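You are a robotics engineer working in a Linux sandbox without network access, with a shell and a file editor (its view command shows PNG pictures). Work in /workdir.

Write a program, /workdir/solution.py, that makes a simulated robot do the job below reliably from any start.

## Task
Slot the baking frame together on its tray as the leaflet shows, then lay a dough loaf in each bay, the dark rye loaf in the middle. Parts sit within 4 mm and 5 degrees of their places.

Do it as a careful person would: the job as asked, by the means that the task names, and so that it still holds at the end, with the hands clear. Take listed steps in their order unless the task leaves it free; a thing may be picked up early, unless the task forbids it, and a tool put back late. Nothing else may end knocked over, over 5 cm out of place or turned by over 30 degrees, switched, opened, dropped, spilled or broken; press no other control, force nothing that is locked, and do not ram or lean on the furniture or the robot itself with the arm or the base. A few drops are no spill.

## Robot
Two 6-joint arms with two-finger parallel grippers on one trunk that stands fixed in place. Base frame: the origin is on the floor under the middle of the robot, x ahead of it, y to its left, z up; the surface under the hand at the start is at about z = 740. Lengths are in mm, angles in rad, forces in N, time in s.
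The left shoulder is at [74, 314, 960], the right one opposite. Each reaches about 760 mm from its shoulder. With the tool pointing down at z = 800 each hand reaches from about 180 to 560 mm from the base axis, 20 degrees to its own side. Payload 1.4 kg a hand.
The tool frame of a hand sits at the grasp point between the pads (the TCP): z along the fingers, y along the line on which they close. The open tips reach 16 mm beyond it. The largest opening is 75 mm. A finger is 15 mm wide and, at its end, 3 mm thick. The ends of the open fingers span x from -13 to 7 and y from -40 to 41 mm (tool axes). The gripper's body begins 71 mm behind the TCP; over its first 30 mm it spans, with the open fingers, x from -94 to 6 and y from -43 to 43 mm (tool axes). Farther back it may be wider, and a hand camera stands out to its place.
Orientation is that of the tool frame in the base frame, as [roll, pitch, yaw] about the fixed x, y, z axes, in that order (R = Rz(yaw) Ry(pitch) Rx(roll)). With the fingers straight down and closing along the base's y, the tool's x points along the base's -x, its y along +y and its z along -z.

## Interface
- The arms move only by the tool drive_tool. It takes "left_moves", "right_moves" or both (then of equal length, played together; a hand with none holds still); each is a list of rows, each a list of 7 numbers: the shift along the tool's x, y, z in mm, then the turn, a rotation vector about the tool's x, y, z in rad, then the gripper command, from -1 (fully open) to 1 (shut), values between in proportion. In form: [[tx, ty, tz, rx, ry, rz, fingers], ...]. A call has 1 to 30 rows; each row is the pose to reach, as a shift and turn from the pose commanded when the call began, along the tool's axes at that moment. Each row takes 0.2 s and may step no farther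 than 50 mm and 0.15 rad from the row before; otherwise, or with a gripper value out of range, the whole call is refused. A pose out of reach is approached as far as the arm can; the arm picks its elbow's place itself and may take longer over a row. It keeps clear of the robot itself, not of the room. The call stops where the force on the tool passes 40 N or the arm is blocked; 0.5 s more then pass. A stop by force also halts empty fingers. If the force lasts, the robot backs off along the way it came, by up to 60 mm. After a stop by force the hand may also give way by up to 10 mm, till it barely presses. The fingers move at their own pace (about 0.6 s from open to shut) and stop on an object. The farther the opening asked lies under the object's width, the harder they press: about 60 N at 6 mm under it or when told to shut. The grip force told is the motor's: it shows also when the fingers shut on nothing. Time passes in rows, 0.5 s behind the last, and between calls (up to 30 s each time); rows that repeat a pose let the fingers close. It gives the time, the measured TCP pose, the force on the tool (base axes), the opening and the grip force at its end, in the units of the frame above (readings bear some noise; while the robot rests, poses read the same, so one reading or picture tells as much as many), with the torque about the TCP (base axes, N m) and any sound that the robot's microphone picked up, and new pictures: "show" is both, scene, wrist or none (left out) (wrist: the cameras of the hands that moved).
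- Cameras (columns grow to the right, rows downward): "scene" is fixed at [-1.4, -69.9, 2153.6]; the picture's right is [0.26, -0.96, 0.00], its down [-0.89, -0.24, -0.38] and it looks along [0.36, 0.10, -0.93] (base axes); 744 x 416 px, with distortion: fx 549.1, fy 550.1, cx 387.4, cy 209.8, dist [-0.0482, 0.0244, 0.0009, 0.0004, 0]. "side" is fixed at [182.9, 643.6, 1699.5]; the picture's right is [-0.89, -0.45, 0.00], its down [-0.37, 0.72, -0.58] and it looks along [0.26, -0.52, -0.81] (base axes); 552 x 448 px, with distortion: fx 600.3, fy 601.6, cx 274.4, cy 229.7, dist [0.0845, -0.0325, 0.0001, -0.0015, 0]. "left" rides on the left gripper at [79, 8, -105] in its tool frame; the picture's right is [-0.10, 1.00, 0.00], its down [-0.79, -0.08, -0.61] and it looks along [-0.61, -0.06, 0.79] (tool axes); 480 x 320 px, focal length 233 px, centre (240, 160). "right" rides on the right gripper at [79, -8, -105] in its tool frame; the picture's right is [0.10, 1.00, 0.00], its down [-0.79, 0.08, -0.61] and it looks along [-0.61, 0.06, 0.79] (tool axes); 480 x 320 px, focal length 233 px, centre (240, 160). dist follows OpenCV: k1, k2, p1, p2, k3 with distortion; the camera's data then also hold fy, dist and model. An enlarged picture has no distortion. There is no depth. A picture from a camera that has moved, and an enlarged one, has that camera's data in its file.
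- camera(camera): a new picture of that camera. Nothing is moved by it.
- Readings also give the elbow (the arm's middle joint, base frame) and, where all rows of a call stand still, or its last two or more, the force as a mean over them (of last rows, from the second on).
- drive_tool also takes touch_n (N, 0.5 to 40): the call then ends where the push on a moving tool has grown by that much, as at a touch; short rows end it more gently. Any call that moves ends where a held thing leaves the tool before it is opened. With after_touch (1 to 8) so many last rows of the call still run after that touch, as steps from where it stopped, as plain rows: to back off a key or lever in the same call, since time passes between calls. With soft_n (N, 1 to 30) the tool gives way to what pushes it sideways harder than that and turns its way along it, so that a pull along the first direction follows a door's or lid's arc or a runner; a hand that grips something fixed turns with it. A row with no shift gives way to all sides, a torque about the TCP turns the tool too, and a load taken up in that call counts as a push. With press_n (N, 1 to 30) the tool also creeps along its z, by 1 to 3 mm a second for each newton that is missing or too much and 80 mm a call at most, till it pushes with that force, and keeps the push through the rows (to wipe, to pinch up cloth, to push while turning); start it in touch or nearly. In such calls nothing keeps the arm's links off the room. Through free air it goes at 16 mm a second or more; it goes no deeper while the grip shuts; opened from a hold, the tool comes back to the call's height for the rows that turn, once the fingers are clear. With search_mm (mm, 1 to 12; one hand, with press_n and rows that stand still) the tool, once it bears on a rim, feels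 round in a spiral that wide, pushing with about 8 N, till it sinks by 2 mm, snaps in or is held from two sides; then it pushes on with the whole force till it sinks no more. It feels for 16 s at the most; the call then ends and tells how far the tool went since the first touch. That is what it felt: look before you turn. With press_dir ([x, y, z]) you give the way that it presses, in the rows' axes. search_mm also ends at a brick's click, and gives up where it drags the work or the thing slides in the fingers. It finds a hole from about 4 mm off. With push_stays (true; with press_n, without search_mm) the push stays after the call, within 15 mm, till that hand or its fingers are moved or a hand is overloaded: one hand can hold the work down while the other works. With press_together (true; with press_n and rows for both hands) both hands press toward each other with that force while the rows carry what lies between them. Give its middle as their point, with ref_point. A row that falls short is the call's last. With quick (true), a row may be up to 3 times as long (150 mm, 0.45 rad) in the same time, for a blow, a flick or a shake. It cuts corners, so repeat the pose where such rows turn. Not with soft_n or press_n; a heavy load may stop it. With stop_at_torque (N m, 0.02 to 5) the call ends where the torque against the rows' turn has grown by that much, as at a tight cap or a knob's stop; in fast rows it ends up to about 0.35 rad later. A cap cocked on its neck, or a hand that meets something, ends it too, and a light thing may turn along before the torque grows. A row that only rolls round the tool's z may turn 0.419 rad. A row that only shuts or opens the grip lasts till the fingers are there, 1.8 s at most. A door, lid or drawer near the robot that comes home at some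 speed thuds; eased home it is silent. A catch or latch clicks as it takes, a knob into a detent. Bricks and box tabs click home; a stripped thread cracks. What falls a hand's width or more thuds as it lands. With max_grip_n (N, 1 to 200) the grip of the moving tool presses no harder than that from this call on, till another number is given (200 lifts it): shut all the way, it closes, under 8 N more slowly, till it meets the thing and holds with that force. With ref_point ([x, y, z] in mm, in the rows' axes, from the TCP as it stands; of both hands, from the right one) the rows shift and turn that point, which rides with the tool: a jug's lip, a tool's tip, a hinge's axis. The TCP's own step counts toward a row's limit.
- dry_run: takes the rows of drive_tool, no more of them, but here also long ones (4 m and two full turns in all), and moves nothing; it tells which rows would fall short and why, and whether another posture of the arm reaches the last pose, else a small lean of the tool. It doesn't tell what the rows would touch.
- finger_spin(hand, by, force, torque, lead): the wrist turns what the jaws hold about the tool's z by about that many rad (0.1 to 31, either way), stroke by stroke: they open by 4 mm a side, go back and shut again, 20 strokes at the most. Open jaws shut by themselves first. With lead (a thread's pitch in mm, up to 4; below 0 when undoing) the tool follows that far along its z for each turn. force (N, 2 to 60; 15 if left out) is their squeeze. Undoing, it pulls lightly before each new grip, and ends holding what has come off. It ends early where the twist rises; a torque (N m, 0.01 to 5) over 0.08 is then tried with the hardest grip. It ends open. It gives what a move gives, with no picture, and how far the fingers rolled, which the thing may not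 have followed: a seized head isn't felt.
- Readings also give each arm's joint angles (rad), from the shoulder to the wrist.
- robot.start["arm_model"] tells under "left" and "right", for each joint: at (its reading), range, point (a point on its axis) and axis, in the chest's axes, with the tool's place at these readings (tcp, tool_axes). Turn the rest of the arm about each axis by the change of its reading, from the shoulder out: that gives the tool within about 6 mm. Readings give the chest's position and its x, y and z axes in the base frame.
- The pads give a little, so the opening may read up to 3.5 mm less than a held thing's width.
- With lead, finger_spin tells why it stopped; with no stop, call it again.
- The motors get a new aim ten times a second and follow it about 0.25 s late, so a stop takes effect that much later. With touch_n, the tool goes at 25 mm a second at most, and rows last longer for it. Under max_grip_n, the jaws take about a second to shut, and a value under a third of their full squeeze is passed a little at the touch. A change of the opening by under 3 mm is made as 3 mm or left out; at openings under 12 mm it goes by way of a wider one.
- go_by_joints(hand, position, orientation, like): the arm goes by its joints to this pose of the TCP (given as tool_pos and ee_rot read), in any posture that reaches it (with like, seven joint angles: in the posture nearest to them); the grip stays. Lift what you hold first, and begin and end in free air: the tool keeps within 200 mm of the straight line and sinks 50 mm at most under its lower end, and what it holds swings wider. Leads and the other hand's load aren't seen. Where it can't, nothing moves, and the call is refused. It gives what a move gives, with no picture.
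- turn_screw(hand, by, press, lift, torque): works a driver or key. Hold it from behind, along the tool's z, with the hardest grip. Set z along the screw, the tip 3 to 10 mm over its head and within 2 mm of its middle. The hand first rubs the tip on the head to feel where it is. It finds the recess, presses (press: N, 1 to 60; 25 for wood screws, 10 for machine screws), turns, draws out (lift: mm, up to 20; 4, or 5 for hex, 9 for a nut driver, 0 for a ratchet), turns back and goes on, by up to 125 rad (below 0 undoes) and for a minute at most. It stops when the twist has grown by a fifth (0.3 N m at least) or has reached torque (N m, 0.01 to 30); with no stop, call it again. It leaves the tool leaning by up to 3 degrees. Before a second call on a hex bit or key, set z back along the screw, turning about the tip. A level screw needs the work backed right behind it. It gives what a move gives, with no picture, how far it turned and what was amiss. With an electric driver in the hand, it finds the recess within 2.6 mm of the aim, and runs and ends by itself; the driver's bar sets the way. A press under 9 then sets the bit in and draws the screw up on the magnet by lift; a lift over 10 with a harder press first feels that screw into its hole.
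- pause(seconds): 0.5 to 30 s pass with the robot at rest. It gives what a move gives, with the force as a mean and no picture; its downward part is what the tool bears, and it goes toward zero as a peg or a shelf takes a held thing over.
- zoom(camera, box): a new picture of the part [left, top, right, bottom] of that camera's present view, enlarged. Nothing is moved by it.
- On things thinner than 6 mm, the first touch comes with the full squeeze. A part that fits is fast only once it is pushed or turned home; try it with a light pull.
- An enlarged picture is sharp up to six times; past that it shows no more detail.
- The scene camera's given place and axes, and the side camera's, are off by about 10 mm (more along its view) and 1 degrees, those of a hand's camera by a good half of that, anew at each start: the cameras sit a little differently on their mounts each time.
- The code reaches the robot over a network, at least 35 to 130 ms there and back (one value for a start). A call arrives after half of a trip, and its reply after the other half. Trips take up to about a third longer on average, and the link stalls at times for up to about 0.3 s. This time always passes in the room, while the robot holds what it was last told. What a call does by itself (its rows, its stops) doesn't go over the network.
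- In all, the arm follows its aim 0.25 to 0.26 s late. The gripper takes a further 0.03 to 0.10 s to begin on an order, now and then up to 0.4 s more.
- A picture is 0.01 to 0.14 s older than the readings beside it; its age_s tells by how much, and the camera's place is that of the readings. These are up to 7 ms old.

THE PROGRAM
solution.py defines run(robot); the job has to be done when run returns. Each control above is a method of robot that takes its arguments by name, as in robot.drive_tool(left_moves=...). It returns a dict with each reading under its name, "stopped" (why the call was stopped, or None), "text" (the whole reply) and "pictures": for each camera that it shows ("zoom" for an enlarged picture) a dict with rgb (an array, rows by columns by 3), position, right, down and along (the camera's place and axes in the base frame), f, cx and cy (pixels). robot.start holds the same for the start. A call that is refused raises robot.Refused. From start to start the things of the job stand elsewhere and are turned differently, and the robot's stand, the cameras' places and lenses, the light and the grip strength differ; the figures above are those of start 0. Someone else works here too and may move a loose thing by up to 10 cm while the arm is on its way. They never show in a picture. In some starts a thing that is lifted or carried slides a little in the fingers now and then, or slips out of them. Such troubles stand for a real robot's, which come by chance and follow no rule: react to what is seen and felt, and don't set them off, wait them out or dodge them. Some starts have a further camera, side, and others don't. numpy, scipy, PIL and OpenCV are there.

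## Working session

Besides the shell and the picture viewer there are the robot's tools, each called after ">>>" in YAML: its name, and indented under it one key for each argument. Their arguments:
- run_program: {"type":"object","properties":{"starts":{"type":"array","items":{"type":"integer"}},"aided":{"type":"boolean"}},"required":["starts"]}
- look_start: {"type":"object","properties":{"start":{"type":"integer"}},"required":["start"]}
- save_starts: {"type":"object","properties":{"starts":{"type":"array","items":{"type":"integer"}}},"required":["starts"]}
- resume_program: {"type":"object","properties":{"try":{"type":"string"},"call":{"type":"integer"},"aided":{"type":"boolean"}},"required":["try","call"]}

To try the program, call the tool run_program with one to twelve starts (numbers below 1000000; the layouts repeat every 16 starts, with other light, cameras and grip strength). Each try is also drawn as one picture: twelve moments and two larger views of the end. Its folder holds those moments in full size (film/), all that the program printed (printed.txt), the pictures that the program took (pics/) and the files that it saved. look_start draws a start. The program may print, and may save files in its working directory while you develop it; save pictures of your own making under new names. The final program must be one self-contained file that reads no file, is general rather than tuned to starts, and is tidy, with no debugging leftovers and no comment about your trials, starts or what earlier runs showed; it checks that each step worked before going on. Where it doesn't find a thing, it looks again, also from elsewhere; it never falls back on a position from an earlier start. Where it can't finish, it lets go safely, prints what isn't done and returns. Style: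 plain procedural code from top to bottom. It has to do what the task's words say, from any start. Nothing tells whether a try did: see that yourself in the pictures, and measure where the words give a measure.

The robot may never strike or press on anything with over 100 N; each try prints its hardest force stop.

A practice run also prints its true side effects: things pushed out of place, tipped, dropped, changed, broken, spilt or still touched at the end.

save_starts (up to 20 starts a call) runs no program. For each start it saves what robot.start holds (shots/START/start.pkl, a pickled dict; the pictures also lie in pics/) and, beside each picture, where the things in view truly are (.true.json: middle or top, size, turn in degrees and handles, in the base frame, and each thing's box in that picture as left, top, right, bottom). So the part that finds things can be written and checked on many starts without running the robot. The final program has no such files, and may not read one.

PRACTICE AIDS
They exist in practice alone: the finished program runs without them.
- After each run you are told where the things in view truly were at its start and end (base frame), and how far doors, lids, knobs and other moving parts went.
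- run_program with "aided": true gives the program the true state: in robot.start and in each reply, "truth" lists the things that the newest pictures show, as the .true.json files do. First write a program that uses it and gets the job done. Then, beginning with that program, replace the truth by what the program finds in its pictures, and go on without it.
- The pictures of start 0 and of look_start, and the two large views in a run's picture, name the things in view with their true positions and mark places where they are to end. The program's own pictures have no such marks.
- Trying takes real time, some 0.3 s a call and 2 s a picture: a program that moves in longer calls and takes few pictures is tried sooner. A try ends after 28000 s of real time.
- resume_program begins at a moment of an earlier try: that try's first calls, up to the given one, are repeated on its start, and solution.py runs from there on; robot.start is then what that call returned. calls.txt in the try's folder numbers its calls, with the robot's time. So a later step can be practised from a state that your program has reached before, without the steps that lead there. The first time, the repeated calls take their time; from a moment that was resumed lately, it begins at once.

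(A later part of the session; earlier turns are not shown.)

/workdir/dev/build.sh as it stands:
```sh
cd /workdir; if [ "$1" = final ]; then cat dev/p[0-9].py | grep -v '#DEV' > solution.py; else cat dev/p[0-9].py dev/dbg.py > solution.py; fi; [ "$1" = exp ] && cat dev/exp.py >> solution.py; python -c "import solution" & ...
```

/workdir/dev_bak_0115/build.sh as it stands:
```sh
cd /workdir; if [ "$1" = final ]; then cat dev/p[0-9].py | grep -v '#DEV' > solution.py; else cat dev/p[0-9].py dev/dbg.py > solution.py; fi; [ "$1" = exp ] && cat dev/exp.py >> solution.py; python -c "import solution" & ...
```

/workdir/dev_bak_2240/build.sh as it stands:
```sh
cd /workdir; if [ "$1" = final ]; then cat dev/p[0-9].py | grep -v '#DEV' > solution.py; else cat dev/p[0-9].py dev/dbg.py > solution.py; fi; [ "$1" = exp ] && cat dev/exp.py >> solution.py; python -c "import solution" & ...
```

>>> run_program:
  starts: [420,3200,3209,3202,3212,3214,3222,3215,3223,3226,3011,3036]
  aided: true

```text
start 420: the program ran to its end; ended at 677 s after 427 calls; force stops 0; side effects: none; picture: runs/088_start420/film.png
truly, at the start (base frame, mm): frame baking tray middle [310.0, -40.0, 748.0], turned 86.0 degrees; long frame side middle [450.0, 12.0, 767.0], turned -92.0 degrees; long frame side middle [488.0, 128.0, 767.0], turned -89.0 degrees; frame cross board middle [250.0, 223.0, 767.0], turned 7.0 degrees; frame cross board middle [350.0, 295.0, 767.0], turned 0.0 degrees; frame cross board middle [372.0, 331.0, 767.0], turned 2.0 degrees; frame cross board middle [419.0, 402.0, 767.0], turned -20.0 degrees; rye dough loaf middle [249.0, -459.0, 766.0], turned 13.0 degrees; white dough loaf middle [354.0, -340.0, 771.0], turned -85.0 degrees;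 white dough loaf middle [466.0, -346.0, 771.0], turned 139.0 degrees; floured loaf board middle [354.0, -340.0, 746.0], turned -80.0 degrees; baking frame leaflet middle [640.0, 24.0, 873.0], turned -87.0 degrees
truly, at the end (base frame, mm): frame baking tray middle [310.0, -40.0, 748.0], turned 86.0 degrees; long frame side middle [373.0, -44.0, 771.0], turned -94.0 degrees; long frame side middle [246.0, -34.0, 771.0], turned -94.0 degrees; frame cross board middle [300.0, -171.0, 771.0], turned -4.0 degrees; frame cross board middle [306.0, -83.0, 771.0], turned -4.0 degrees; frame cross board middle [313.0, 5.0, 771.0], turned -4.0 degrees; frame cross board middle [320.0, 92.0, 771.0], turned -4.0 degrees; rye dough loaf middle [310.0, -39.0, 763.0], turned -6.0 degrees; white dough loaf middle [304.0, -127.0, 763.0], turned -4.0 degrees; white dough loaf middle [316.0, 48.0, 763.0], turned 176.0 degrees; floured loaf board middle [354.0, -339.0, 746.0], turned -80.0 degrees
The frame is together and the loaves are in their bays.
calls 427 real 721

start 3200: the program ran to its end; ended at 826 s after 435 calls; force stops 0; side effects: none; picture: runs/088_start3200/film.png
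truly, at the start (base frame, mm): frame baking tray middle [451.0, 9.0, 748.0], turned -95.0 degrees; long frame side middle [605.0, 35.0, 767.0], turned -92.0 degrees; long frame side middle [651.0, 74.0, 767.0], turned -88.0 degrees; frame cross board middle [465.0, 236.0, 767.0], turned 2.0 degrees; frame cross board middle [426.0, 304.0, 767.0], turned 0.0 degrees; frame cross board middle [476.0, 346.0, 767.0], turned 4.0 degrees; frame cross board middle [486.0, 422.0, 767.0], turned 18.0 degrees; rye dough loaf middle [386.0, -242.0, 771.0], turned -83.0 degrees; white dough loaf middle [543.0, -290.0, 771.0], turned 139.0 degrees; white dough loaf middle [703.0, -278.0, 759.0], turned 150.0 degrees; floured loaf board middle [515.0, -283.0, 746.0], turned -86.0 degrees
truly, at the end (base frame, mm): frame baking tray middle [451.0, 9.0, 748.0], turned -95.0 degrees; long frame side middle [513.0, 2.0, 771.0], turned -95.0 degrees; long frame side middle [386.0, 14.0, 771.0], turned -95.0 degrees; frame cross board middle [446.0, -36.0, 772.0], turned -5.0 degrees; frame cross board middle [437.0, -123.0, 771.0], turned -6.0 degrees; frame cross board middle [454.0, 52.0, 771.0], turned -5.0 degrees; frame cross board middle [462.0, 140.0, 771.0], turned -5.0 degrees; rye dough loaf middle [451.0, 8.0, 763.0], turned 175.0 degrees; white dough loaf middle [443.0, -80.0, 763.0], turned 174.0 degrees; white dough loaf middle [459.0, 95.0, 763.0], turned 174.0 degrees
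NO SIDE
The frame is together and the loaves are in their bays.
calls 435 real 772

start 3209: the program ran to its end; ended at 1151 s after 742 calls; force stops 0; side effects: none; picture: runs/088_start3209/film.png
truly, at the start (base frame, mm): frame baking tray middle [492.0, 57.0, 748.0], turned -101.0 degrees; long frame side middle [659.0, 72.0, 767.0], turned -90.0 degrees; long frame side middle [704.0, 71.0, 767.0], turned -92.0 degrees; frame cross board middle [480.0, 270.0, 767.0], turned 0.0 degrees; frame cross board middle [557.0, 330.0, 767.0], turned -13.0 degrees; frame cross board middle [550.0, 382.0, 767.0], turned 3.0 degrees; frame cross board middle [469.0, 433.0, 767.0], turned 9.0 degrees; rye dough loaf middle [433.0, -232.0, 771.0], turned -126.0 degrees; white dough loaf middle [661.0, -195.0, 771.0], turned 7.0 degrees; white dough loaf middle [680.0, -320.0, 771.0], turned 17.0 degrees; floured loaf board middle [559.0, -260.0, 746.0], turned -98.0 degrees
truly, at the end (base frame, mm): frame baking tray middle [492.0, 58.0, 748.0], turned -101.0 degrees; long frame side middle [554.0, 43.0, 771.0], turned -101.0 degrees; long frame side middle [430.0, 68.0, 771.0], turned -101.0 degrees; frame cross board middle [484.0, 13.0, 771.0], turned -11.0 degrees; frame cross board middle [467.0, -74.0, 771.0], turned -11.0 degrees; frame cross board middle [517.0, 185.0, 771.0], turned -11.0 degrees; frame cross board middle [501.0, 98.0, 772.0], turned -11.0 degrees; rye dough loaf middle [491.0, 55.0, 763.0], turned -11.0 degrees; white dough loaf middle [508.0, 143.0, 763.0], turned -10.0 degrees; white dough loaf middle [475.0, -31.0, 763.0], turned -11.0 degrees
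The frame is together and the loaves are in their bays.
calls 742 real 1048

start 3202: the program ran to its end; ended at 771 s after 489 calls; force stops 0; side effects: none; picture: runs/088_start3202/film.png
truly, at the start (base frame, mm): frame baking tray middle [434.0, 7.0, 748.0], turned -87.0 degrees; long frame side middle [586.0, -40.0, 767.0], turned -96.0 degrees; long frame side middle [665.0, -44.0, 767.0], turned -77.0 degrees; frame cross board middle [525.0, 231.0, 767.0], turned -11.0 degrees; frame cross board middle [493.0, 283.0, 767.0], turned 6.0 degrees; frame cross board middle [489.0, 346.0, 767.0], turned -7.0 degrees; frame cross board middle [490.0, 427.0, 767.0], turned -22.0 degrees; rye dough loaf middle [411.0, -289.0, 771.0], turned 58.0 degrees; white dough loaf middle [531.0, -311.0, 771.0], turned -92.0 degrees; white dough loaf middle [712.0, -313.0, 759.0], turned 133.0 degrees; floured loaf board middle [531.0, -311.0, 746.0], turned -87.0 degrees
truly, at the end (base frame, mm): frame baking tray middle [434.0, 7.0, 748.0], turned -87.0 degrees; long frame side middle [497.0, 10.0, 771.0], turned -87.0 degrees; long frame side middle [370.0, 5.0, 771.0], turned -87.0 degrees; frame cross board middle [427.0, 139.0, 771.0], turned 3.0 degrees; frame cross board middle [435.0, -37.0, 771.0], turned 3.0 degrees; frame cross board middle [439.0, -125.0, 771.0], turned 3.0 degrees; frame cross board middle [431.0, 51.0, 771.0], turned 3.0 degrees; rye dough loaf middle [431.0, 6.0, 763.0], turned 3.0 degrees; white dough loaf middle [429.0, 95.0, 763.0], turned -177.0 degrees; white dough loaf middle [438.0, -80.0, 763.0], turned -177.0 degrees
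The frame is together and the loaves are in their bays.
calls 489 real 810

start 3212: the program ran to its end; ended at 1296 s after 636 calls; force stops 0; side effects: none; picture: runs/088_start3212/film.png
truly, at the start (base frame, mm): frame baking tray middle [478.0, -84.0, 748.0], turned -97.0 degrees; long frame side middle [646.0, -115.0, 767.0], turned -95.0 degrees; long frame side middle [690.0, -92.0, 767.0], turned -90.0 degrees; frame cross board middle [544.0, 129.0, 767.0], turned -2.0 degrees; frame cross board middle [565.0, 178.0, 767.0], turned 2.0 degrees; frame cross board middle [604.0, 248.0, 767.0], turned -5.0 degrees; frame cross board middle [513.0, 339.0, 767.0], turned 25.0 degrees; rye dough loaf middle [392.0, -478.0, 765.0], turned -80.0 degrees; white dough loaf middle [456.0, -341.0, 771.0], turned -77.0 degrees; white dough loaf middle [694.0, -362.0, 767.0], turned -107.0 degrees; floured loaf board middle [541.0, -398.0, 746.0], turned -84.0 degrees
truly, at the end (base frame, mm): frame baking tray middle [478.0, -84.0, 748.0], turned -96.0 degrees; long frame side middle [541.0, -91.0, 771.0], turned -97.0 degrees; long frame side middle [415.0, -76.0, 771.0], turned -97.0 degrees; frame cross board middle [463.0, -214.0, 771.0], turned -7.0 degrees; frame cross board middle [484.0, -40.0, 772.0], turned -7.0 degrees; frame cross board middle [474.0, -127.0, 772.0], turned -7.0 degrees; frame cross board middle [493.0, 48.0, 771.0], turned -7.0 degrees; rye dough loaf middle [479.0, -83.0, 763.0], turned -6.0 degrees; white dough loaf middle [488.0, 4.0, 763.0], turned -7.0 degrees; white dough loaf middle [469.0, -170.0, 763.0], turned 174.0 degrees; floured loaf board middle [541.0, -397.0, 746.0], turned -84.0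 degrees
NO SIDE
The frame is together and the loaves are in their bays.
calls 636 real 1045

start 3214: the program ran to its end; ended at 939 s after 544 calls; force stops 0; side effects: none; picture: runs/088_start3214/film.png
truly, at the start (base frame, mm): frame baking tray middle [424.0, 68.0, 748.0], turned -82.0 degrees; long frame side middle [594.0, 77.0, 767.0], turned -93.0 degrees; long frame side middle [671.0, 54.0, 767.0], turned -81.0 degrees; frame cross board middle [577.0, 282.0, 767.0], turned 1.0 degrees; frame cross board middle [543.0, 340.0, 767.0], turned -8.0 degrees; frame cross board middle [463.0, 396.0, 767.0], turned -1.0 degrees; frame cross board middle [518.0, 471.0, 767.0], turned 10.0 degrees; rye dough loaf middle [369.0, -354.0, 771.0], turned 107.0 degrees; white dough loaf middle [454.0, -293.0, 771.0], turned -96.0 degrees; white dough loaf middle [615.0, -287.0, 766.0], turned -131.0 degrees; floured loaf board middle [454.0, -293.0, 746.0], turned -91.0 degrees
truly, at the end (base frame, mm): frame baking tray middle [425.0, 68.0, 748.0], turned -82.0 degrees; long frame side middle [487.0, 78.0, 771.0], turned -82.0 degrees; long frame side middle [361.0, 60.0, 771.0], turned -82.0 degrees; frame cross board middle [418.0, 112.0, 771.0], turned 8.0 degrees; frame cross board middle [430.0, 25.0, 772.0], turned 8.0 degrees; frame cross board middle [405.0, 200.0, 771.0], turned -172.0 degrees; frame cross board middle [443.0, -61.0, 771.0], turned 8.0 degrees; rye dough loaf middle [425.0, 69.0, 763.0], turned -173.0 degrees; white dough loaf middle [410.0, 157.0, 763.0], turned -172.0 degrees; white dough loaf middle [436.0, -18.0, 763.0], turned -172.0 degrees; floured loaf board middle [454.0, -293.0, 746.0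], turned -91.0 degrees
The frame is together and the loaves are in their bays.
calls 544 real 888

start 3222: the program ran to its end; ended at 730 s after 477 calls; force stops 0; side effects: none; picture: runs/088_start3222/film.png
truly, at the start (base frame, mm): frame baking tray middle [464.0, -71.0, 748.0], turned -90.0 degrees; long frame side middle [609.0, -122.0, 767.0], turned -92.0 degrees; long frame side middle [647.0, -77.0, 767.0], turned -91.0 degrees; frame cross board middle [428.0, 139.0, 767.0], turned 1.0 degrees; frame cross board middle [537.0, 195.0, 767.0], turned 1.0 degrees; frame cross board middle [544.0, 252.0, 767.0], turned 5.0 degrees; frame cross board middle [533.0, 313.0, 767.0], turned 13.0 degrees; rye dough loaf middle [354.0, -498.0, 771.0], turned 105.0 degrees; white dough loaf middle [469.0, -428.0, 771.0], turned -77.0 degrees; white dough loaf middle [635.0, -387.0, 759.0], turned -76.0 degrees; floured loaf board middle [469.0, -428.0, 746.0], turned -72.0 degrees
truly, at the end (base frame, mm): frame baking tray middle [464.0, -71.0, 748.0], turned -90.0 degrees; long frame side middle [529.0, -70.0, 771.0], turned -90.0 degrees; long frame side middle [402.0, -71.0, 771.0], turned -90.0 degrees; frame cross board middle [466.0, -203.0, 771.0], turned 0.0 degrees; frame cross board middle [466.0, -114.0, 771.0], turned 0.0 degrees; frame cross board middle [466.0, -26.0, 771.0], turned 0.0 degrees; frame cross board middle [465.0, 61.0, 771.0], turned 0.0 degrees; rye dough loaf middle [465.0, -73.0, 763.0], turned 179.0 degrees; white dough loaf middle [462.0, 18.0, 763.0], turned -1.0 degrees; white dough loaf middle [464.0, -159.0, 763.0], turned -180.0 degrees; floured loaf board middle [469.0, -428.0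, 746.0], turned -72.0 degrees
The frame is together and the loaves are in their bays.
calls 477 real 763

start 3215: the program ran to its end; ended at 1317 s after 701 calls; force stops 0; side effects: none; picture: runs/088_start3215/film.png
truly, at the start (base frame, mm): frame baking tray middle [430.0, -109.0, 748.0], turned 73.0 degrees; long frame side middle [597.0, -112.0, 767.0], turned -90.0 degrees; long frame side middle [649.0, -72.0, 767.0], turned -94.0 degrees; frame cross board middle [508.0, 132.0, 767.0], turned 3.0 degrees; frame cross board middle [495.0, 188.0, 767.0], turned -9.0 degrees; frame cross board middle [511.0, 250.0, 767.0], turned -7.0 degrees; frame cross board middle [512.0, 322.0, 767.0], turned 7.0 degrees; rye dough loaf middle [314.0, -384.0, 759.0], turned -92.0 degrees; white dough loaf middle [577.0, -395.0, 771.0], turned 114.0 degrees; white dough loaf middle [692.0, -370.0, 759.0], turned 166.0 degrees; floured loaf board middle [508.0, -417.0, 746.0], turned -82.0 degrees
truly, at the end (base frame, mm): frame baking tray middle [430.0, -109.0, 748.0], turned 73.0 degrees; long frame side middle [490.0, -128.0, 771.0], turned -107.0 degrees; long frame side middle [368.0, -90.0, 771.0], turned -107.0 degrees; frame cross board middle [390.0, -235.0, 771.0], turned -17.0 degrees; frame cross board middle [416.0, -151.0, 771.0], turned -17.0 degrees; frame cross board middle [442.0, -67.0, 772.0], turned -17.0 degrees; frame cross board middle [468.0, 17.0, 771.0], turned -17.0 degrees; rye dough loaf middle [430.0, -108.0, 763.0], turned -18.0 degrees; white dough loaf middle [454.0, -25.0, 763.0], turned 161.0 degrees; white dough loaf middle [405.0, -193.0, 763.0], turned 163.0 degrees; floured loaf board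 middle [508.0, -417.0, 746.0], turned -82.0 degrees
NO SIDE
The frame is together and the loaves are in their bays.
calls 701 real 1104

start 3223: the program ran to its end; ended at 892 s after 527 calls; force stops 0; side effects: none; picture: runs/088_start3223/film.png
truly, at the start (base frame, mm): frame baking tray middle [373.0, -34.0, 748.0], turned 99.0 degrees; long frame side middle [548.0, -29.0, 767.0], turned -89.0 degrees; long frame side middle [592.0, 9.0, 767.0], turned -90.0 degrees; frame cross board middle [472.0, 168.0, 767.0], turned 0.0 degrees; frame cross board middle [504.0, 218.0, 767.0], turned -1.0 degrees; frame cross board middle [455.0, 285.0, 767.0], turned 3.0 degrees; frame cross board middle [408.0, 352.0, 767.0], turned -21.0 degrees; rye dough loaf middle [313.0, -433.0, 765.0], turned -123.0 degrees; white dough loaf middle [486.0, -382.0, 771.0], turned -95.0 degrees; white dough loaf middle [582.0, -447.0, 771.0], turned -79.0 degrees; floured loaf board middle [486.0, -382.0, 746.0], turned -90.0 degrees
truly, at the end (base frame, mm): frame baking tray middle [373.0, -34.0, 748.0], turned 99.0 degrees; long frame side middle [436.0, -24.0, 771.0], turned -82.0 degrees; long frame side middle [310.0, -43.0, 771.0], turned -82.0 degrees; frame cross board middle [393.0, -164.0, 771.0], turned 8.0 degrees; frame cross board middle [366.0, 10.0, 771.0], turned 8.0 degrees; frame cross board middle [380.0, -77.0, 771.0], turned 8.0 degrees; frame cross board middle [354.0, 97.0, 772.0], turned 8.0 degrees; rye dough loaf middle [374.0, -34.0, 763.0], turned -170.0 degrees; white dough loaf middle [361.0, 54.0, 763.0], turned -171.0 degrees; white dough loaf middle [387.0, -120.0, 763.0], turned 9.0 degrees; floured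 loaf board middle [486.0, -382.0, 746.0], turned -90.0 degrees
The frame is together and the loaves are in their bays.
calls 527 real 848

start 3226: the program ran to its end; ended at 782 s after 469 calls; force stops 0; side effects: none; picture: runs/088_start3226/film.png
truly, at the start (base frame, mm): frame baking tray middle [369.0, -30.0, 748.0], turned -88.0 degrees; long frame side middle [499.0, -71.0, 767.0], turned -90.0 degrees; long frame side middle [539.0, -8.0, 767.0], turned -86.0 degrees; frame cross board middle [426.0, 176.0, 767.0], turned -1.0 degrees; frame cross board middle [383.0, 236.0, 767.0], turned -2.0 degrees; frame cross board middle [316.0, 285.0, 767.0], turned 2.0 degrees; frame cross board middle [398.0, 368.0, 767.0], turned 19.0 degrees; rye dough loaf middle [286.0, -309.0, 771.0], turned 141.0 degrees; white dough loaf middle [419.0, -330.0, 771.0], turned 13.0 degrees; white dough loaf middle [482.0, -445.0, 771.0], turned 102.0 degrees; floured loaf board middle [398.0, -379.0, 746.0], turned -88.0 degrees
truly, at the end (base frame, mm): frame baking tray middle [369.0, -30.0, 748.0], turned -88.0 degrees; long frame side middle [432.0, -27.0, 771.0], turned -88.0 degrees; long frame side middle [306.0, -32.0, 771.0], turned -88.0 degrees; frame cross board middle [374.0, -161.0, 772.0], turned 2.0 degrees; frame cross board middle [364.0, 103.0, 771.0], turned 2.0 degrees; frame cross board middle [371.0, -74.0, 771.0], turned 2.0 degrees; frame cross board middle [367.0, 14.0, 771.0], turned 2.0 degrees; rye dough loaf middle [369.0, -30.0, 763.0], turned -179.0 degrees; white dough loaf middle [373.0, -117.0, 763.0], turned 3.0 degrees; white dough loaf middle [366.0, 58.0, 763.0], turned -179.0 degrees; floured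 loaf board middle [398.0, -379.0, 746.0], turned -88.0 degrees
The frame is together and the loaves are in their bays.
calls 469 real 820

start 3011: the program ran to its end; ended at 807 s after 512 calls; force stops 0; side effects: none; picture: runs/088_start3011/film.png
truly, at the start (base frame, mm): frame baking tray middle [378.0, -137.0, 748.0], turned -82.0 degrees; long frame side middle [543.0, -104.0, 767.0], turned -87.0 degrees; long frame side middle [610.0, -64.0, 767.0], turned -82.0 degrees; frame cross board middle [481.0, 87.0, 767.0], turned 6.0 degrees; frame cross board middle [409.0, 145.0, 767.0], turned 4.0 degrees; frame cross board middle [413.0, 195.0, 767.0], turned 5.0 degrees; frame cross board middle [522.0, 265.0, 767.0], turned -22.0 degrees; rye dough loaf middle [297.0, -505.0, 767.0], turned 124.0 degrees; white dough loaf middle [416.0, -407.0, 771.0], turned 71.0 degrees; white dough loaf middle [594.0, -387.0, 768.0], turned -34.0 degrees; floured loaf board middle [446.0, -435.0, 746.0], turned -84.0 degrees
truly, at the end (base frame, mm): frame baking tray middle [378.0, -137.0, 748.0], turned -82.0 degrees; long frame side middle [443.0, -129.0, 771.0], turned -82.0 degrees; long frame side middle [317.0, -146.0, 771.0], turned -82.0 degrees; frame cross board middle [398.0, -268.0, 772.0], turned 8.0 degrees; frame cross board middle [386.0, -181.0, 771.0], turned 8.0 degrees; frame cross board middle [374.0, -94.0, 771.0], turned 8.0 degrees; frame cross board middle [361.0, -6.0, 771.0], turned 8.0 degrees; rye dough loaf middle [378.0, -137.0, 763.0], turned -174.0 degrees; white dough loaf middle [366.0, -50.0, 763.0], turned 8.0 degrees; white dough loaf middle [390.0, -225.0, 763.0], turned 8.0 degrees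; floured loaf board middle [446.0, -435.0, 746.0], turned -84.0 degrees
The frame is together and the loaves are in their bays.
calls 512 real 829

start 3036: the program ran to its end; ended at 914 s after 576 calls; force stops 0; side effects: none; picture: runs/088_start3036/film.png
truly, at the start (base frame, mm): frame baking tray middle [478.0, -84.0, 748.0], turned -97.0 degrees; long frame side middle [646.0, -115.0, 767.0], turned -95.0 degrees; long frame side middle [690.0, -92.0, 767.0], turned -90.0 degrees; frame cross board middle [544.0, 129.0, 767.0], turned -2.0 degrees; frame cross board middle [565.0, 178.0, 767.0], turned 2.0 degrees; frame cross board middle [604.0, 248.0, 767.0], turned -5.0 degrees; frame cross board middle [513.0, 339.0, 767.0], turned 25.0 degrees; rye dough loaf middle [392.0, -478.0, 765.0], turned -80.0 degrees; white dough loaf middle [456.0, -341.0, 771.0], turned -77.0 degrees; white dough loaf middle [694.0, -362.0, 767.0], turned -107.0 degrees; floured loaf board middle [541.0, -398.0, 746.0], turned -84.0 degrees
truly, at the end (base frame, mm): frame baking tray middle [478.0, -84.0, 748.0], turned -97.0 degrees; long frame side middle [540.0, -91.0, 771.0], turned -96.0 degrees; long frame side middle [414.0, -76.0, 771.0], turned -97.0 degrees; frame cross board middle [462.0, -214.0, 771.0], turned -7.0 degrees; frame cross board middle [482.0, -40.0, 771.0], turned -7.0 degrees; frame cross board middle [472.0, -127.0, 772.0], turned -7.0 degrees; frame cross board middle [492.0, 47.0, 772.0], turned -7.0 degrees; rye dough loaf middle [478.0, -83.0, 763.0], turned -7.0 degrees; white dough loaf middle [488.0, 2.0, 763.0], turned -7.0 degrees; white dough loaf middle [469.0, -171.0, 763.0], turned 174.0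 degrees
The frame is together and the loaves are in their bays.
calls 576 real 889
```

```bash
cd /workdir && cp -r dev dev_bak_0220 && cat dev/p2.py && sed -n 140,300p dev/p6.py
```

```text
# ---------------------------------------------------------------- pictures

def colour_cast(pictures):
    """Gains that make the pale table top grey in these pictures of one camera."""
    table = box(np.arange(250, 720, 8), np.arange(-480, 480, 8), (TABLE,))
    samples = []
    for picture in pictures:
        view = make_view(picture, node(camera_pose(picture), None, gains=np.ones(3)))
        pixels, depth = project(view, table)
        samples.append(read_pixels(view["image"], pixels)[in_picture(view, pixels) & (depth > 25)] + 1)
    samples = np.vstack(samples + [np.full((1, 3), 250.0)])
    samples = samples[samples.max(1) < 254]
    samples = samples[samples.min(1) >= np.percentile(samples.min(1), 65)]
    return np.median(samples.mean(1, keepdims=True) / samples, 0)


def camera_pose(picture):
    axes = np.array([picture["right"], picture["down"], picture["along"]]).T
    return frame(picture["position"], Rotation.from_matrix(axes).as_matrix())


def make_view(picture, camera, blocks=()):
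    """A picture with the node of its camera, and the robot's own blocks that may hide things in it."""
    image = cv2.GaussianBlur(picture["rgb"].astype(np.float32), (0, 0), 0.7) * camera["gains"].astype(np.float32)
    return dict(image=image, camera=camera, f=picture["f"], screens=list(blocks),
                centre=np.array([picture["cx"], picture["cy"]]) - 0.5)


def project(view, points):
    P = apply(inverse(placed(view["camera"])), points)
    return P[..., :2] / np.maximum(P[..., 2:], 1.0) * view["f"] + view["centre"], P[..., 2]


def in_picture(view, pixels, margin=4):
    size = np.array(view["image"].shape[1::-1])
    return np.all((pixels >= margin) & (pixels <= size - 1 - margin), -1)


def read_pixels(image, pixels):
    grid = np.ascontiguousarray(pixels.reshape(pixels.shape[0], -1, 2), np.float32)
    values = cv2.remap(image, grid, None, cv2.INTER_LINEAR, borderMode=cv2.BORDER_REPLICATE)
    return values.reshape(pixels.shape[:-1] + image.shape[2:])


def ramp(x, zero, one):
    return np.clip((x - zero) / (one - zero), 0, 1)


def warmth(rgb):
    return np.log((rgb[..., 0] + 12) / (rgb[..., 2] + 12))


def yellowness(rgb):
    return np.log((rgb[..., 1] + 12) ** 2 / ((rgb[..., 0] + 12) * (rgb[..., 2] + 12)))


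def brightness(rgb):
    return np.log(rgb[..., 0] + rgb[..., 1] + rgb[..., 2] + 30)


def likeness(colour, rgb):
    """Grows by about one from the surroundings to a thing of that colour."""
    if colour == "dark":
        return -brightness(rgb) - 0.5 * ramp(warmth(rgb), 0.15, 0.5)
    if colour == "tray":  # scaled down, so that the edges of shadows count for little
        return -0.45 * np.maximum(brightness(rgb), 5.0) - 0.2 * ramp(warmth(rgb), 0.15, 0.5)
    if colour == "white":
        pale = ramp(warmth(rgb), 0.05, 0.17) * ramp(warmth(rgb), 0.54, 0.38)
        return pale * (0.55 + 0.55 * ramp(yellowness(rgb), 0.02, 0.08)) + 0.5 * np.minimum(brightness(rgb) - 5.7, 0)
    if colour == "rye":
        return ramp(warmth(rgb), 0.15, 0.42) * ramp(yellowness(rgb), 0.1, 0.04) * 1.3 * np.log(270 / (rgb[..., 0] + 12))
    if colour == "plank":
        return ramp(warmth(rgb), 0.08, 0.3)
    return ramp(warmth(rgb), 0.15, 0.5) * ramp(rgb[..., 0], 12, 32)


def hidden(points, eye, blocks):
    """Which points have one of the blocks between them and the eye."""
    result = np.zeros(len(points), bool)
    rays = eye - points
    for block, normals, offsets in zip(blocks, *faces_of(blocks)):
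        centre = block.mean(0)
        near = np.linalg.norm(np.cross(unit(rays), eye - centre), axis=1) < np.linalg.norm(block - centre, axis=1).max()
        which = np.flatnonzero(near & ~result)
        rate = rays[which] @ normals.T + 1e-9
        cut = (offsets - points[which] @ normals.T) / rate
        result[which] = np.where(rate < 0, cut, 0).max(1, initial=0) < np.where(rate > 0, cut, 1).min(1, initial=1)
    return result


def blocks_of(things):
    return [b for thing in things for b in apply(placed(thing), thing["shape"]["blocks"])]


def visible_edges(view, thing, blocks):
    """Edge samples of a thing in a view: points on it, their outward image normals, and which are outline."""
    T, eye = placed(thing), placed(view["camera"])[:3, 3]
    local_eye = apply(inverse(T), eye)
    shape = thing["shape"]
    samples = shape["edges"] if "edges" in shape else hull_outline(shape["hull"], local_eye)
    points, along, first, second = samples.swapaxes(0, 1)
    sight = unit(local_eye - points)
    facing = np.stack([np.sum(first * sight, 1), np.sum(second * sight, 1)])
    outline = facing.min(0) < 0.03
    pixels, depth = project(view, apply(T, points))
    keep = (facing.max(0) > 0) & (depth > 25) & in_picture(view, pixels)
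    if shape["colour"] != "wood":
        keep &= facing.min(0) <= 0
    else:
        keep &= (facing.min(0) <= 0) | (facing.min(0) > 0.12)
    keep[keep] = ~hidden(apply(T, (points + 0.4 * (first + second) + 1.5 * sight)[keep]), eye, blocks)
    tangent = project(view, apply(T, points + along))[0] - pixels
    normals = unit(tangent[:, ::-1] * (1, -1))
    outward = project(view, apply(T, points + 0.5 * (first + second)))[0] - pixels
    normals *= np.where(np.sum(normals * outward, 1) < 0, -1, 1)[:, None]
    weight = np.minimum(1, np.linalg.norm(tangent, axis=1) / 2)
    worth = weight * (3 - 2 * abs(along[:, 0]) if shape["colour"] == "wood" else 1)
    slack = np.clip(shape.get("rough", 0) * view["f"] / np.linalg.norm(local_eye), 1, 3)
    return dict(view=view, thing=thing, points=points[keep], normals=normals[keep], outline=outline[keep],
                weight=weight[keep] * shape.get("trust", 1), worth=worth[keep], slack=slack)


def sightings(views, things, others):
    """The edges of the things in each of the views; the others only hide them."""
    blocks = blocks_of(things + others)
    found = [visible_edges(v, t, np.array(blocks + v["screens"]).reshape(-1, 8, 3)) for v in views for t in things]
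    return [s for s in found if len(s["points"]) >= 3]


def pixel_rates(seen, free):
    """Pixels of the edge samples, and how they move with a nudge of each free node."""
    view = seen["view"]
    X = apply(placed(seen["thing"]), seen["points"])
    pixels, depth = project(view, X)
    axes = placed(view["camera"])[:3, :3].T
    rate = (view["f"] * axes[:2] - (pixels - view["centre"])[..., None] * axes[2]) / np.maximum(depth, 1)[:, None, None]
    J = np.zeros((len(X), 2, 6 * len(free)))
    for k, n in enumerate(free):
        sign = any(n is m for m in lineage(seen["thing"])) - any(n is m for m in lineage(view["camera"]))
        if sign:
            T = placed(n)
            J[..., 6 * k:6 * k + 3] = sign * rate @ T[:3, :3]
            J[..., 6 * k + 3:6 * k + 6] = sign * np.cross((X - T[:3, 3])[:, None], rate) @ T[:3, :3]
    return pixels, J


def match_edges(seen, pixels, reach):
    """For each sample, how far along its normal the picture's edge lies, and how clear that edge is."""
    normals, colour = seen["normals"], seen["thing"]["shape"]["colour"]
    steps = np.arange(-reach - 3, reach + 3.1, 0.5)
    line = pixels[:, None] + normals[:, None] * steps[:, None]
    tangent = (normals[:, ::-1] * (1, -1))[:, None]
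    profile = sum(read_pixels(seen["view"]["image"], line + k * tangent) for k in (-1.5, 0, 1.5)) / 3
    slope = np.linalg.norm(profile[:, 6:-4] - profile[:, 4:-6], axis=2) / (profile[:, 5:-5].mean((1, 2))[:, None] + 40)
    like = likeness(colour, profile)
    inside, outside = like[:, 1:-11], like[:, 11:-1]
    gate = ramp(inside - outside, 0.1, 0.4) * seen["outline"][:, None]
    if colour in LOAVES:
        warm = warmth(profile)
        slope = np.hypot(0.7 * slope, 1.7 * (warm[:, 6:-4] - warm[:, 4:-6]))
        gate = np.maximum(gate, ramp(warm[:, 1:-11] - warm[:, 11:-1], 0.05, 0.15) * ramp(warm[:, 11:-1], 0.4, 0.25))
    coloured = np.where(seen["outline"][:, None], inside, np.minimum(inside, outside))
    gate = np.maximum(gate, 0.4 * ramp(coloured, 0.5, 0.8))
    before, here, after = slope[:, :-2], slope[:, 1:-1], slope[:, 2:]
    clear = gate * ramp(here, 0.025, 0.09) * ((here >= before) & (here > after))
    best = np.argmax(clear * np.sqrt(here) * np.exp(-0.7 * (steps[6:-6] / reach) ** 2), 1)
    before, here, after, clear = (a[np.arange(len(best)), best] for a in (before, here, after, clear))
    between = np.clip((after - before) / np.maximum(2 * here - before - after, 1e-6), -1, 1)
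    return steps[6:-6][best] + 0.25 * between, clear


def joint_cov(free):
    cov = np.zeros((6 * len(free), 6 * len(free)))
    for k, n in enumerate(free):
        cov[6 * k:6 * k + 6, 6 * k:6 * k + 6] = n["cov"]
    return cov


def coarse_fit(views, things, others, free, drift):
    """Searches the free nodes' uncertainty for the poses whose outlines best part the colours."""
    rng = np.random.default_rng(0)
    root = np.linalg.cholesky(joint_cov(free))
    terms = []
    for seen in sightings(views, things, others):
        pixels, J = pixel_rates(seen, free)
        some = np.flatnonzero(seen["outline"])
        some = some[::1 + len(some) // 60]
        if len(some) and J.any():
            like = likeness(seen["thing"]["shape"]["colour"], seen["view"]["image"]).astype(np.float32)
            weight = seen["worth"][some] * np.sqrt(seen["outline"].sum() / len(some))
            terms.append((like, pixels[some], seen["normals"][some], J[some] @ root, weight))
    centre = -np.linalg.solve(root, drift)
    best = np.stack([centre, 0 * centre])
    for count, width, gap in ((3000, 1.3, 6), (1200, 0.5, 5), (900, 0.25, 3.5), (700, 0.12, 2.5), (500, 0.05, 2)):
        parents = best[rng.integers(len(best), size=count)]
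        trials = np.vstack([best, parents + width * rng.normal(size=parents.shape)])
        score = -0.5 * np.sum((trials - centre) ** 2, 1)
        for like, pixels, normals, J, weight in terms:
            moved = pixels + (trials @ J.reshape(-1, len(root)).T).reshape(len(trials), -1, 2)
            drop = read_pixels(like, moved - gap * normals) - read_pixels(like, moved + gap * normals)
            score += np.clip(drop, -0.3, 0.8) @ weight
        best = trials[np.argsort(-score)[:count // 60]]
    return root @ best[0]


def fit(views, things, free, others=(), coarse=(), reaches=(5, 4, 3, 2, 2)):
    """Moves the free nodes so that the things' edges lie on the pictures' edges.

    Things and views get "shown" and "found": how much outline should be seen, and how much of it was.
    A thing's "matched" and "worst" are the shares that were found in its best and its worst view.
    Returns the covariance of the free nodes.
    """
    others, priors = list(others), [n["T"] for n in free]
    for _ in range(2 if coarse else 0):
        drift = np.concatenate([step_between(T, n["T"]) for c in coarse for T, n in zip(priors, free) if n is c])
        for n, step in zip(coarse, coarse_fit(views, things, others, coarse, drift).reshape(-1, 6)):
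            n["T"] = nudge(n["T"], step)
    prior_info = np.linalg.inv(joint_cov(free))
    info = prior_info
    for reach in reaches:
        matches = []
        for seen in sightings(views, things, others):
            pixels = pixel_rates(seen, [])[0]
            shift, clear = match_edges(seen, pixels, round(reach * seen["slack"]))
            matches.append((seen, pixels + seen["normals"] * shift[:, None], clear))
        for _ in range(3):
            info = prior_info.copy()
            pull = -prior_info @ np.array([step_between(T, n["T"]) for T, n in zip(priors, free)]).ravel()
            for seen, target, clear in matches:
                pixels, J = pixel_rates(seen, free)
                seen["miss"] = np.sum((target - pixels) * seen["normals"], 1)
                rows = np.einsum("nk,nkd->nd", seen["normals"], J)
                weight = seen["weight"] * clear ** 2 / (1 + (seen["miss"] / (0.35 * reach * seen["slack"])) ** 2) ** 1.5
                info += rows.T @ (rows * weight[:, None])
                pull += rows.T @ (weight * seen["miss"])
            for n, step in zip(free, np.linalg.solve(info, pull).reshape(-1, 6)):
                n["T"] = nudge(n["T"], step)
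    for item in things + views:
        item.update(shown=0.0, found=0.0, matched=0.0, worst=1.0)
    for seen, _, clear in matches:
        thing, weight = seen["thing"], seen["worth"] * seen["outline"]
        found = weight @ ((clear > 0.2) & (abs(seen["miss"]) < 1.5 * seen["slack"]))
        shown = max(found, weight.sum() * thing["shape"].get("showing", 1))
        thing["matched"] = max(thing["matched"], found / (shown + 5))
        thing["worst"] = min(thing["worst"], (found + 10) / (shown + 10))
        for item in (thing, seen["view"]):
            item.update(shown=item["shown"] + shown, found=item["found"] + found)
    DEBUG(views, matches)  #DEV
    return np.linalg.inv(info)
    return pick(grips, plain) if snug else grips


def ways_to_take(world, thing, start, grips):
    """For each hand, the best grips by which it can take the thing at start. Those like one that failed cost more."""
    poses, ways = start @ grips["take"], []
    for arm in world["arms"]:
        costs = grips["cost"] + pose_costs(world, arm, thing, poses, grips["points"])
        for pose in arm["failed"]:
            costs += 7 * np.exp(-np.sum(((poses - pose) / (0.35, 0.35, 0.35, 40)) ** 2, (1, 2)))
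        which = np.argsort(costs)[:min(120, np.isfinite(costs).sum())]
        if len(which):
            ways.append((arm, dict(pick(grips, which), cost=costs[which])))
    return ways


def plan_move(world, thing, start, goal, snug=False, ways=None):
    """The cheapest way for one hand to take the thing at start and put it at goal; its cost is infinite without one."""
    opened = gripper_points(20 if snug else thing["shape"]["size"][1] + 12)
    best = dict(cost=np.inf)
    for arm, grips in ways_to_take(world, thing, start, grips_for(thing, snug)) if ways is None else ways:
        for end in (np.eye(4), HALF_TURN):
            costs = pose_costs(world, arm, thing, raised(goal, 3) @ end @ grips["held"], opened, lift=62)
            costs += grips["cost"] + swing_cost(thing, start, goal @ end)
            if goal[2, 3] > FRAME_TOP - 5:
                costs += np.where(abs(grips["held"][:, 2, 1]) < 0.01, 12, np.inf)
            if costs.min() < best["cost"]:
                best = dict(pick(grips, costs.argmin()), arm=arm, thing=thing, end=end, cost=costs.min())
    return best


def plan_direct(world, things, goal, snug):
    return min((plan_move(world, thing, stance(thing), goal, snug) for thing in things), key=lambda p: p["cost"])


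def free_spots(world, thing, run_out=6):
    """Poses at which the thing can be set down on the table or the plank, within the ground that is known to bear."""
    length, width, _ = thing["shape"]["size"]
    footprint = box(np.linspace(-1, 1, 15) * (length / 2 + run_out), np.linspace(-1, 1, 5) * (width / 2 + 10), (8,))
    spots = np.array([upright(x, y, 0, k * np.pi / 8) for x, y in GRID[::12, ::12].reshape(-1, 2) for k in range(8)])
    points = footprint @ spots[:, :3, :3].swapaxes(1, 2) + spots[:, None, :3, 3]
    floors = floor_at(world, points)
    spots[:, 2, 3] = floors.max(1)
    points[..., 2] += floors
    free = (world["ground"].find_simplex(points[..., :2]) >= 0) & (floors == floors[:, :1])
    for other in others_than(world, thing):
        free &= distance_to(other, points) > 6
    return list(np.random.default_rng(0).permutation(spots[free.all(1)])[:400])


def crossings(world):
    """Poses at which a loaf can rest for a moment on the frame, where two of its boards cross."""
    return [place_on_tray(world, "long", 0.93 * y) @ upright(0.97 * x, 0, HEIGHT, yaw)
            for y in SLOTS["cross"] for x in SLOTS["long"] for yaw in np.arange(4) * np.pi / 4]


def plan_detour(world, things, goal, snug, further=1):
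    """A move of one of the things to a spot from which it can go on to the goal with a new grip or the other hand."""
    spots = free_spots(world, things[0]) + (crossings(world) if snug else [])
    plain = grips_for(things[0], True)
    onward = [plan_move(world, things[0], spot, goal, snug, ways_to_take(world, things[0], spot, plain))["cost"]
              for spot in spots]
    best = dict(cost=np.inf)
    for thing in things:
        ways = ways_to_take(world, thing, stance(thing), grips_for(thing, False))
        least = min([grips["cost"][0] for _, grips in ways], default=np.inf)
        for k in np.argsort(onward):
            if least + onward[k] < best["cost"] - 1:
                plan = plan_move(world, thing, stance(thing), spots[k], ways=ways)
                plan["cost"] += onward[k] + np.linalg.norm((spots[k] - thing["T"])[:3, 3]) / 150
                best = min(best, dict(plan, spot=spots[k]), key=lambda p: p["cost"])
    if best["cost"] == np.inf and further and min(onward, default=np.inf) < np.inf:
        return plan_detour(world, things, spots[np.argmin(onward)], False, further - 1)
    return best


def plan_aside(world, loaf, grips, run_out):
    """How a hand can take a loaf by one of these grips, and the free strip on which it can lay it down."""
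    ways = ways_to_take(world, loaf, stance(loaf), grips)
    best = dict(cost=np.inf)
    for spot in free_spots(world, loaf, run_out):
        plan = plan_move(world, loaf, stance(loaf), spot, ways=ways)
        plan["cost"] += np.linalg.norm(spot[:3, 3] - middle(loaf)) / 80
        best = min(best, dict(plan, spot=spot), key=lambda p: p["cost"])
    return best


def plan_swivel(world, arm, loaf):
    """The steps by which open fingers, set askew round a loaf, turn it on the spot till it points at the arm."""
    lying, outward = stance(loaf), middle(loaf) - foot(arm)
    off = (np.arctan2(outward[1], outward[0]) - yaw_of(lying) + np.pi / 2) % np.pi - np.pi / 2
    steps = []
    for angle in np.sign(off) * np.arange(30 * DEG, abs(off) + 30 * DEG, 15 * DEG):
        poses = upright(*lying[:3, 3], yaw_of(lying) + angle) @ FORKS["take"]
        costs = FORKS["cost"] + pose_costs(world, arm, loaf, poses, FORKS["points"], 0.05)
        if costs.min() == np.inf:
            break
        steps.append(dict(pick(dict(FORKS, take=inverse(lying) @ poses), costs.argmin()), arm=arm, thing=loaf))
        steps[-1]["note"] = desc(dict(pick(FORKS, costs.argmin()), arm=arm, cost=costs.min()))  #DEV
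    return steps


def bay_grips(loaf):
    """The shallow grips for which a bay leaves room."""
    tips = FRAME_TOP - 33 - stance(loaf)[2, 3]
    return grip_table(lambda *how: dict(loaf_grip(*how, tips), opening=LOAF_RELEASE), (0,), 3, (0, 8, 16, -8), (0,))


def takeover_costs(world, taker, board, poses, givers, homes, least_room):
    """What speaks against each plain grip on a board in the air: by the giver's pose on it, by its pose, by grip.

    The grip also has to serve for setting the board down, on one of its homes or on a free spot.
    """
    grips = grips_for(board, True)
    clouds = grips["points"] @ grips["take"][:, :3, :3].swapaxes(1, 2) + grips["take"][:, None, :3, 3]
    gaps = np.array([KDTree(apply(T, gripper_points(HEIGHT + 10))).query(clouds)[0].min(1) for T in givers])
    costs = [pose_costs(world, taker, board, T @ grips["take"], grips["points"], least_room, 70) for T in poses]
    onward = [pose_costs(world, taker, board, spot @ end @ grips["held"], grips["points"], 0.12, 62)
              for spot in homes + free_spots(world, board)[:30] for end in (np.eye(4), HALF_TURN)]
    costs = np.array(costs) + grips["cost"] + np.min(onward + [np.full(len(clouds), 40)], 0)
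    return np.where(gaps > 25, 8 * ramp(gaps, 50, 25), np.inf)[:, None] + costs


def is_fallen(thing):
    return not is_loaf(thing) and abs(thing["T"][2, 2]) < STANDING


def fallen_grips(board, face):
    """The ways to take a board that has fallen on that face. Those on its end teeth reach much farther out."""
    kind, flat = board["kind"], FLAT_GRIPS[board["kind"]]
    side = face if kind == "long" else -face
    teeth = stacked([tooth_grip(end * (LENGTH[kind] - TOOTH), side, *angles) for end in (-0.5, 0.5)
                     for angles in box((-90, 90), range(25, 50, 4), (0, -10, 10)) * DEG])
    grips = {key: np.concatenate([flat[key], teeth[key]]) for key in flat}
    lying = frame(UP * HEIGHT / 2, turn((face * np.pi / 2, 0, 0)))
    return dict(grips, take=lying @ grips["take"], held=lying @ grips["held"])


def plan_handover(world, board, homes):
    """How one hand can take a fallen board and hold it up aslant, so that the other can take it by its upper edge."""
    face = -np.sign(board["T"][2, 1])
    aslant = np.array([upright(x, y, work_top(world) + 60, yaw) @ frame(R=turn((-face * np.pi / 4, 0, 0)))
                       for x, y, yaw in box((340, 400, 460), (0, -90, 90), np.arange(16) * np.pi / 8)])
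    best = dict(cost=np.inf)
    for giver, grips in ways_to_take(world, board, board["T"], fallen_grips(board, face)):
        taker, grips = next(arm for arm in world["arms"] if arm is not giver), pick(grips, slice(20))
        poses = aslant[aslant[:, 1, 2] * SIDE[taker["hand"]] > 0.4]
        costs = np.sort(takeover_costs(world, taker, board, poses, grips["held"], homes, 0.15))[..., :3].mean(2)
        for row, held, points, cost in zip(costs, grips["held"], grips["points"], grips["cost"]):
            row += cost + pose_costs(world, giver, board, poses @ held, points, 0.12, 70)
        if costs.min() < best["cost"]:
            how, where = np.unravel_index(costs.argmin(), costs.shape)
            best = dict(pick(grips, how), arm=giver, taker=taker, thing=board, pose=poses[where], cost=costs.min())
    return best
```

```bash
cd /workdir && for d in runs/088_start*; do echo "$d $(grep -c DROPPED $d/log.txt) drops $(grep -c SEARCH $d/log.txt) searches $(grep -c '== nudge' $d/log.txt) nudges $(grep -c '== drag' $d/log.txt) drags"; grep FINAL $d/log.txt | cut -c1-200; done
```

```text
runs/088_start3011 0 drops 0 searches 0 nudges 1 drags
c512 FINAL l(-0.7 -1.4 0.2) l(-0.2 -1.0 0.2) c(-1.4 1.0 -0.1) c(-1.5 0.3 -0.2) c(-1.1 0.2 -0.1) c(-0.3 -0.1 0.0) w(-0.2 -0.2 0.8) r(0.4 -0.8 -0.8) w(0.3 0.9 -0.0)
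runs/088_start3036 0 drops 0 searches 0 nudges 0 drags
c576 FINAL l(0.2 0.8 0.0) l(1.1 1.0 0.0) c(0.9 -0.5 -0.4) c(1.1 -0.4 -0.4) c(1.0 -0.4 -0.4) c(1.0 -0.5 -0.4) w(-1.0 0.7 -0.5) r(-0.4 -1.0 0.1) w(-1.1 -0.8 0.4)
runs/088_start3200 0 drops 1 searches 0 nudges 1 drags
c435 FINAL l(-1.0 1.5 0.1) l(-1.1 2.0 0.0) c(2.1 1.4 0.0) c(1.6 1.0 0.2) c(1.6 0.6 -0.0) c(2.2 -0.2 0.1) w(1.2 0.5 -0.8) r(0.5 0.4 0.5) w(-0.6 1.8 -1.6)
runs/088_start3202 0 drops 0 searches 0 nudges 0 drags
c489 FINAL l(0.5 0.2 -0.1) l(0.8 0.6 -0.2) c(0.9 0.0 -0.2) c(0.6 -0.6 -0.2) c(0.1 -0.5 -0.2) c(-0.1 -0.9 -0.3) w(0.1 -0.5 -0.3) r(2.1 0.4 0.6) w(0.2 -1.1 0.0)
runs/088_start3209 2 drops 2 searches 0 nudges 1 drags
c742 FINAL l(-2.6 -0.5 -0.0) l(-2.0 -0.3 -0.0) c(-0.4 2.6 -0.0) c(-0.2 2.0 -0.1) c(-0.6 1.9 0.0) c(-0.0 1.9 -0.2) w(-0.3 1.3 -0.6) r(0.4 3.0 0.5) w(-0.6 3.0 -0.4)
runs/088_start3212 1 drops 1 searches 4 nudges 1 drags
c636 FINAL l(0.8 -0.4 0.0) l(0.8 -0.4 0.0) c(-0.1 -0.8 0.1) c(-0.7 -0.4 0.0) c(-0.7 -0.9 0.0) c(0.2 -0.6 -0.1) w(-0.9 -0.4 -0.9) r(-1.6 -0.5 -0.4) w(-0.9 -1.9 -0.0)
runs/088_start3214 1 drops 2 searches 0 nudges 0 drags
c544 FINAL l(0.9 -0.2 -0.2) l(1.4 0.5 -0.2) c(0.5 -0.7 -0.1) c(0.5 -1.3 -0.2) c(0.1 -0.9 -0.2) c(-0.5 -1.2 -0.3) w(0.3 -2.4 -0.9) r(-0.7 -0.7 -1.0) w(0.6 -1.6 -0.3)
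runs/088_start3215 4 drops 5 searches 0 nudges 3 drags
c701 FINAL l(-0.3 0.3 -0.2) l(-0.0 0.6 -0.2) c(1.5 0.0 -0.2) c(0.5 0.3 0.0) c(0.2 0.2 -0.1) c(0.7 0.1 -0.1) w(1.2 0.5 -2.5) r(-0.3 -0.5 -0.8) w(-1.6 -0.2 -0.4)
runs/088_start3222 0 drops 0 searches 0 nudges 0 drags
c477 FINAL l(0.9 -1.7 -0.0) l(1.0 -1.5 -0.1) c(-1.3 -0.4 0.0) c(-1.5 -0.9 -0.0) c(-1.9 -1.1 -0.2) c(-1.4 -0.9 -0.0) w(1.6 -1.0 -1.9) r(-0.4 1.1 -0.5) w(0.2 -0.7 -0.0)
runs/088_start3223 1 drops 1 searches 3 nudges 0 drags
c527 FINAL l(0.7 -0.9 0.0) l(1.0 -0.5 -0.0) c(-0.7 -0.1 -0.1) c(-0.4 -0.8 -0.1) c(-0.1 -0.9 -0.1) c(-0.7 -1.1 -0.2) w(-1.7 -0.6 0.2) r(-1.7 -0.4 1.4) w(-2.2 -1.0 -0.1)
runs/088_start3226 1 drops 2 searches 0 nudges 0 drags
c469 FINAL l(0.4 0.6 0.2) l(-0.0 0.6 0.2) c(0.1 -0.0 0.2) c(0.7 0.3 0.1) c(1.0 -0.3 -0.0) c(1.2 -0.6 0.1) w(0.6 -0.7 -1.3) r(0.7 -0.5 -0.1) w(0.1 0.0 -0.1)
runs/088_start420 0 drops 0 searches 0 nudges 0 drags
c427 FINAL l(-0.9 0.1 -0.2) l(-0.9 0.4 -0.2) c(0.6 1.2 -0.2) c(0.7 0.9 -0.1) c(-0.1 1.1 -0.0) c(-0.5 1.3 0.0) w(0.7 1.3 -0.3) r(0.1 1.0 -2.7) w(-0.2 0.7 0.1)
```

```bash
cd /workdir && for s in 3215 3209; do grep -B4 DROPPED runs/088_start$s/log.txt | grep -v "  look" | cut -c1-130; grep "== " runs/088_start$s/log.txt | cut -c1-110 | tail -14; echo; done
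```

```text
c74 grip miss 1.7
c76 STOPPED stopped in row 10 (right hand): the held thing left the tool; the commanded
c76 DROPPED width 0.0
--
c150 grip miss 1.5
c152 STOPPED stopped in row 10 (right hand): the held thing left the tool; the commanded
c152 DROPPED width 0.0
--
c173 grip miss 0.5
c175 STOPPED stopped in row 12 (right hand): the held thing left the tool; the commanded
c175 DROPPED width 0.0
--
c356 grip miss 1.0
c358 STOPPED stopped in row 12 (left hand): the held thing left the tool; the commanded 
c358 DROPPED width 0.0
c213 == long 63.5 R0(u-0 t-0)
c247 == cross -132.0 R5(u40 t24 l12)
c285 == cross -44.0 L3(u40 t24)
c320 == cross 44.0 L1(u40 t16)
c349 == cross 132.0 L0(u20 t8)
c370 == cross 132.0 L3(u40 t24)
c402 == drag R0(u20 t-0)[-4.7 -3.0 0.0 | -0.01 -0.00 -0.40]
c460 == drag L0(u20 t8)[-3.1 -0.3 -0.0 | -0.01 -0.00 0.35]
c505 == white 88.0 R1(u6 t16)
c539 == rye 0.0 R0(u3 t-0)
c578 == white -88.0 X
c584 == detour R5(u11 t39) (570.0 -380.0 752.0) yaw 0.00 tilt 0.0 0.0
c609 == white -88.0 R0(u5 t8)
c653 == drag R2(u20 t-0)[-3.2 0.5 0.0 | 0.00 0.00 0.07]

c479 grip miss 1.1
c480 shut w45.2 f3.9
c481 STOPPED stopped in row 9 (left hand): the held thing left the tool; the commanded p
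c481 DROPPED width 20.5
--
c663 grip miss 1.7
c664 shut w44.8 f4.6
c665 STOPPED stopped in row 11 (right hand): the held thing left the tool; the commanded
c665 DROPPED width 20.2
c284 == cross 44.0 L0(u20 t8)
c320 == cross 132.0 L0(u20 t8)
c360 == drag R0(u20 t-0)[-0.7 3.2 0.0 | -0.01 -0.01 -0.44]
c426 == white 88.0 X
c438 == detour R18(u11 t39) (399.0 -53.5 799.0) yaw 169.30 tilt 0.0 0.0
c467 == white 88.0 L1(u6 t16)
c500 == white 88.0 L7(u8 t24)
c537 == rye 0.0 X
c546 == detour R14(u3 t-0) (398.9 -54.5 799.0) yaw 124.32 tilt 0.0 0.0
c574 == rye 0.0 L1(u6 t16)
c615 == white -88.0 X
c625 == detour R6(u11 t39) (540.0 -260.0 752.0) yaw 0.00 tilt 0.0 0.0
c653 == white -88.0 R1(u6 t16)
c682 == white -88.0 R5(u8 t24)
```

```bash
cd /workdir && sh dev/build.sh final && python dev/unused.py; awk 'length>120' solution.py; grep -n "DEV\|SAY\|CAND\|NOTE\|LOOKED\|DEBUG\|open(" solution.py; cp solution.py solution_089.py; md5sum solution.py
```

```text
2444 solution.py
unused top: ['run']
tooth_grip shadows {'take'}
plan_handover unused {'row'}
run UNDEFINED {'trouble'}
4f5b7ee0807731bd6997cb7cc4f2b3af  solution.py
```

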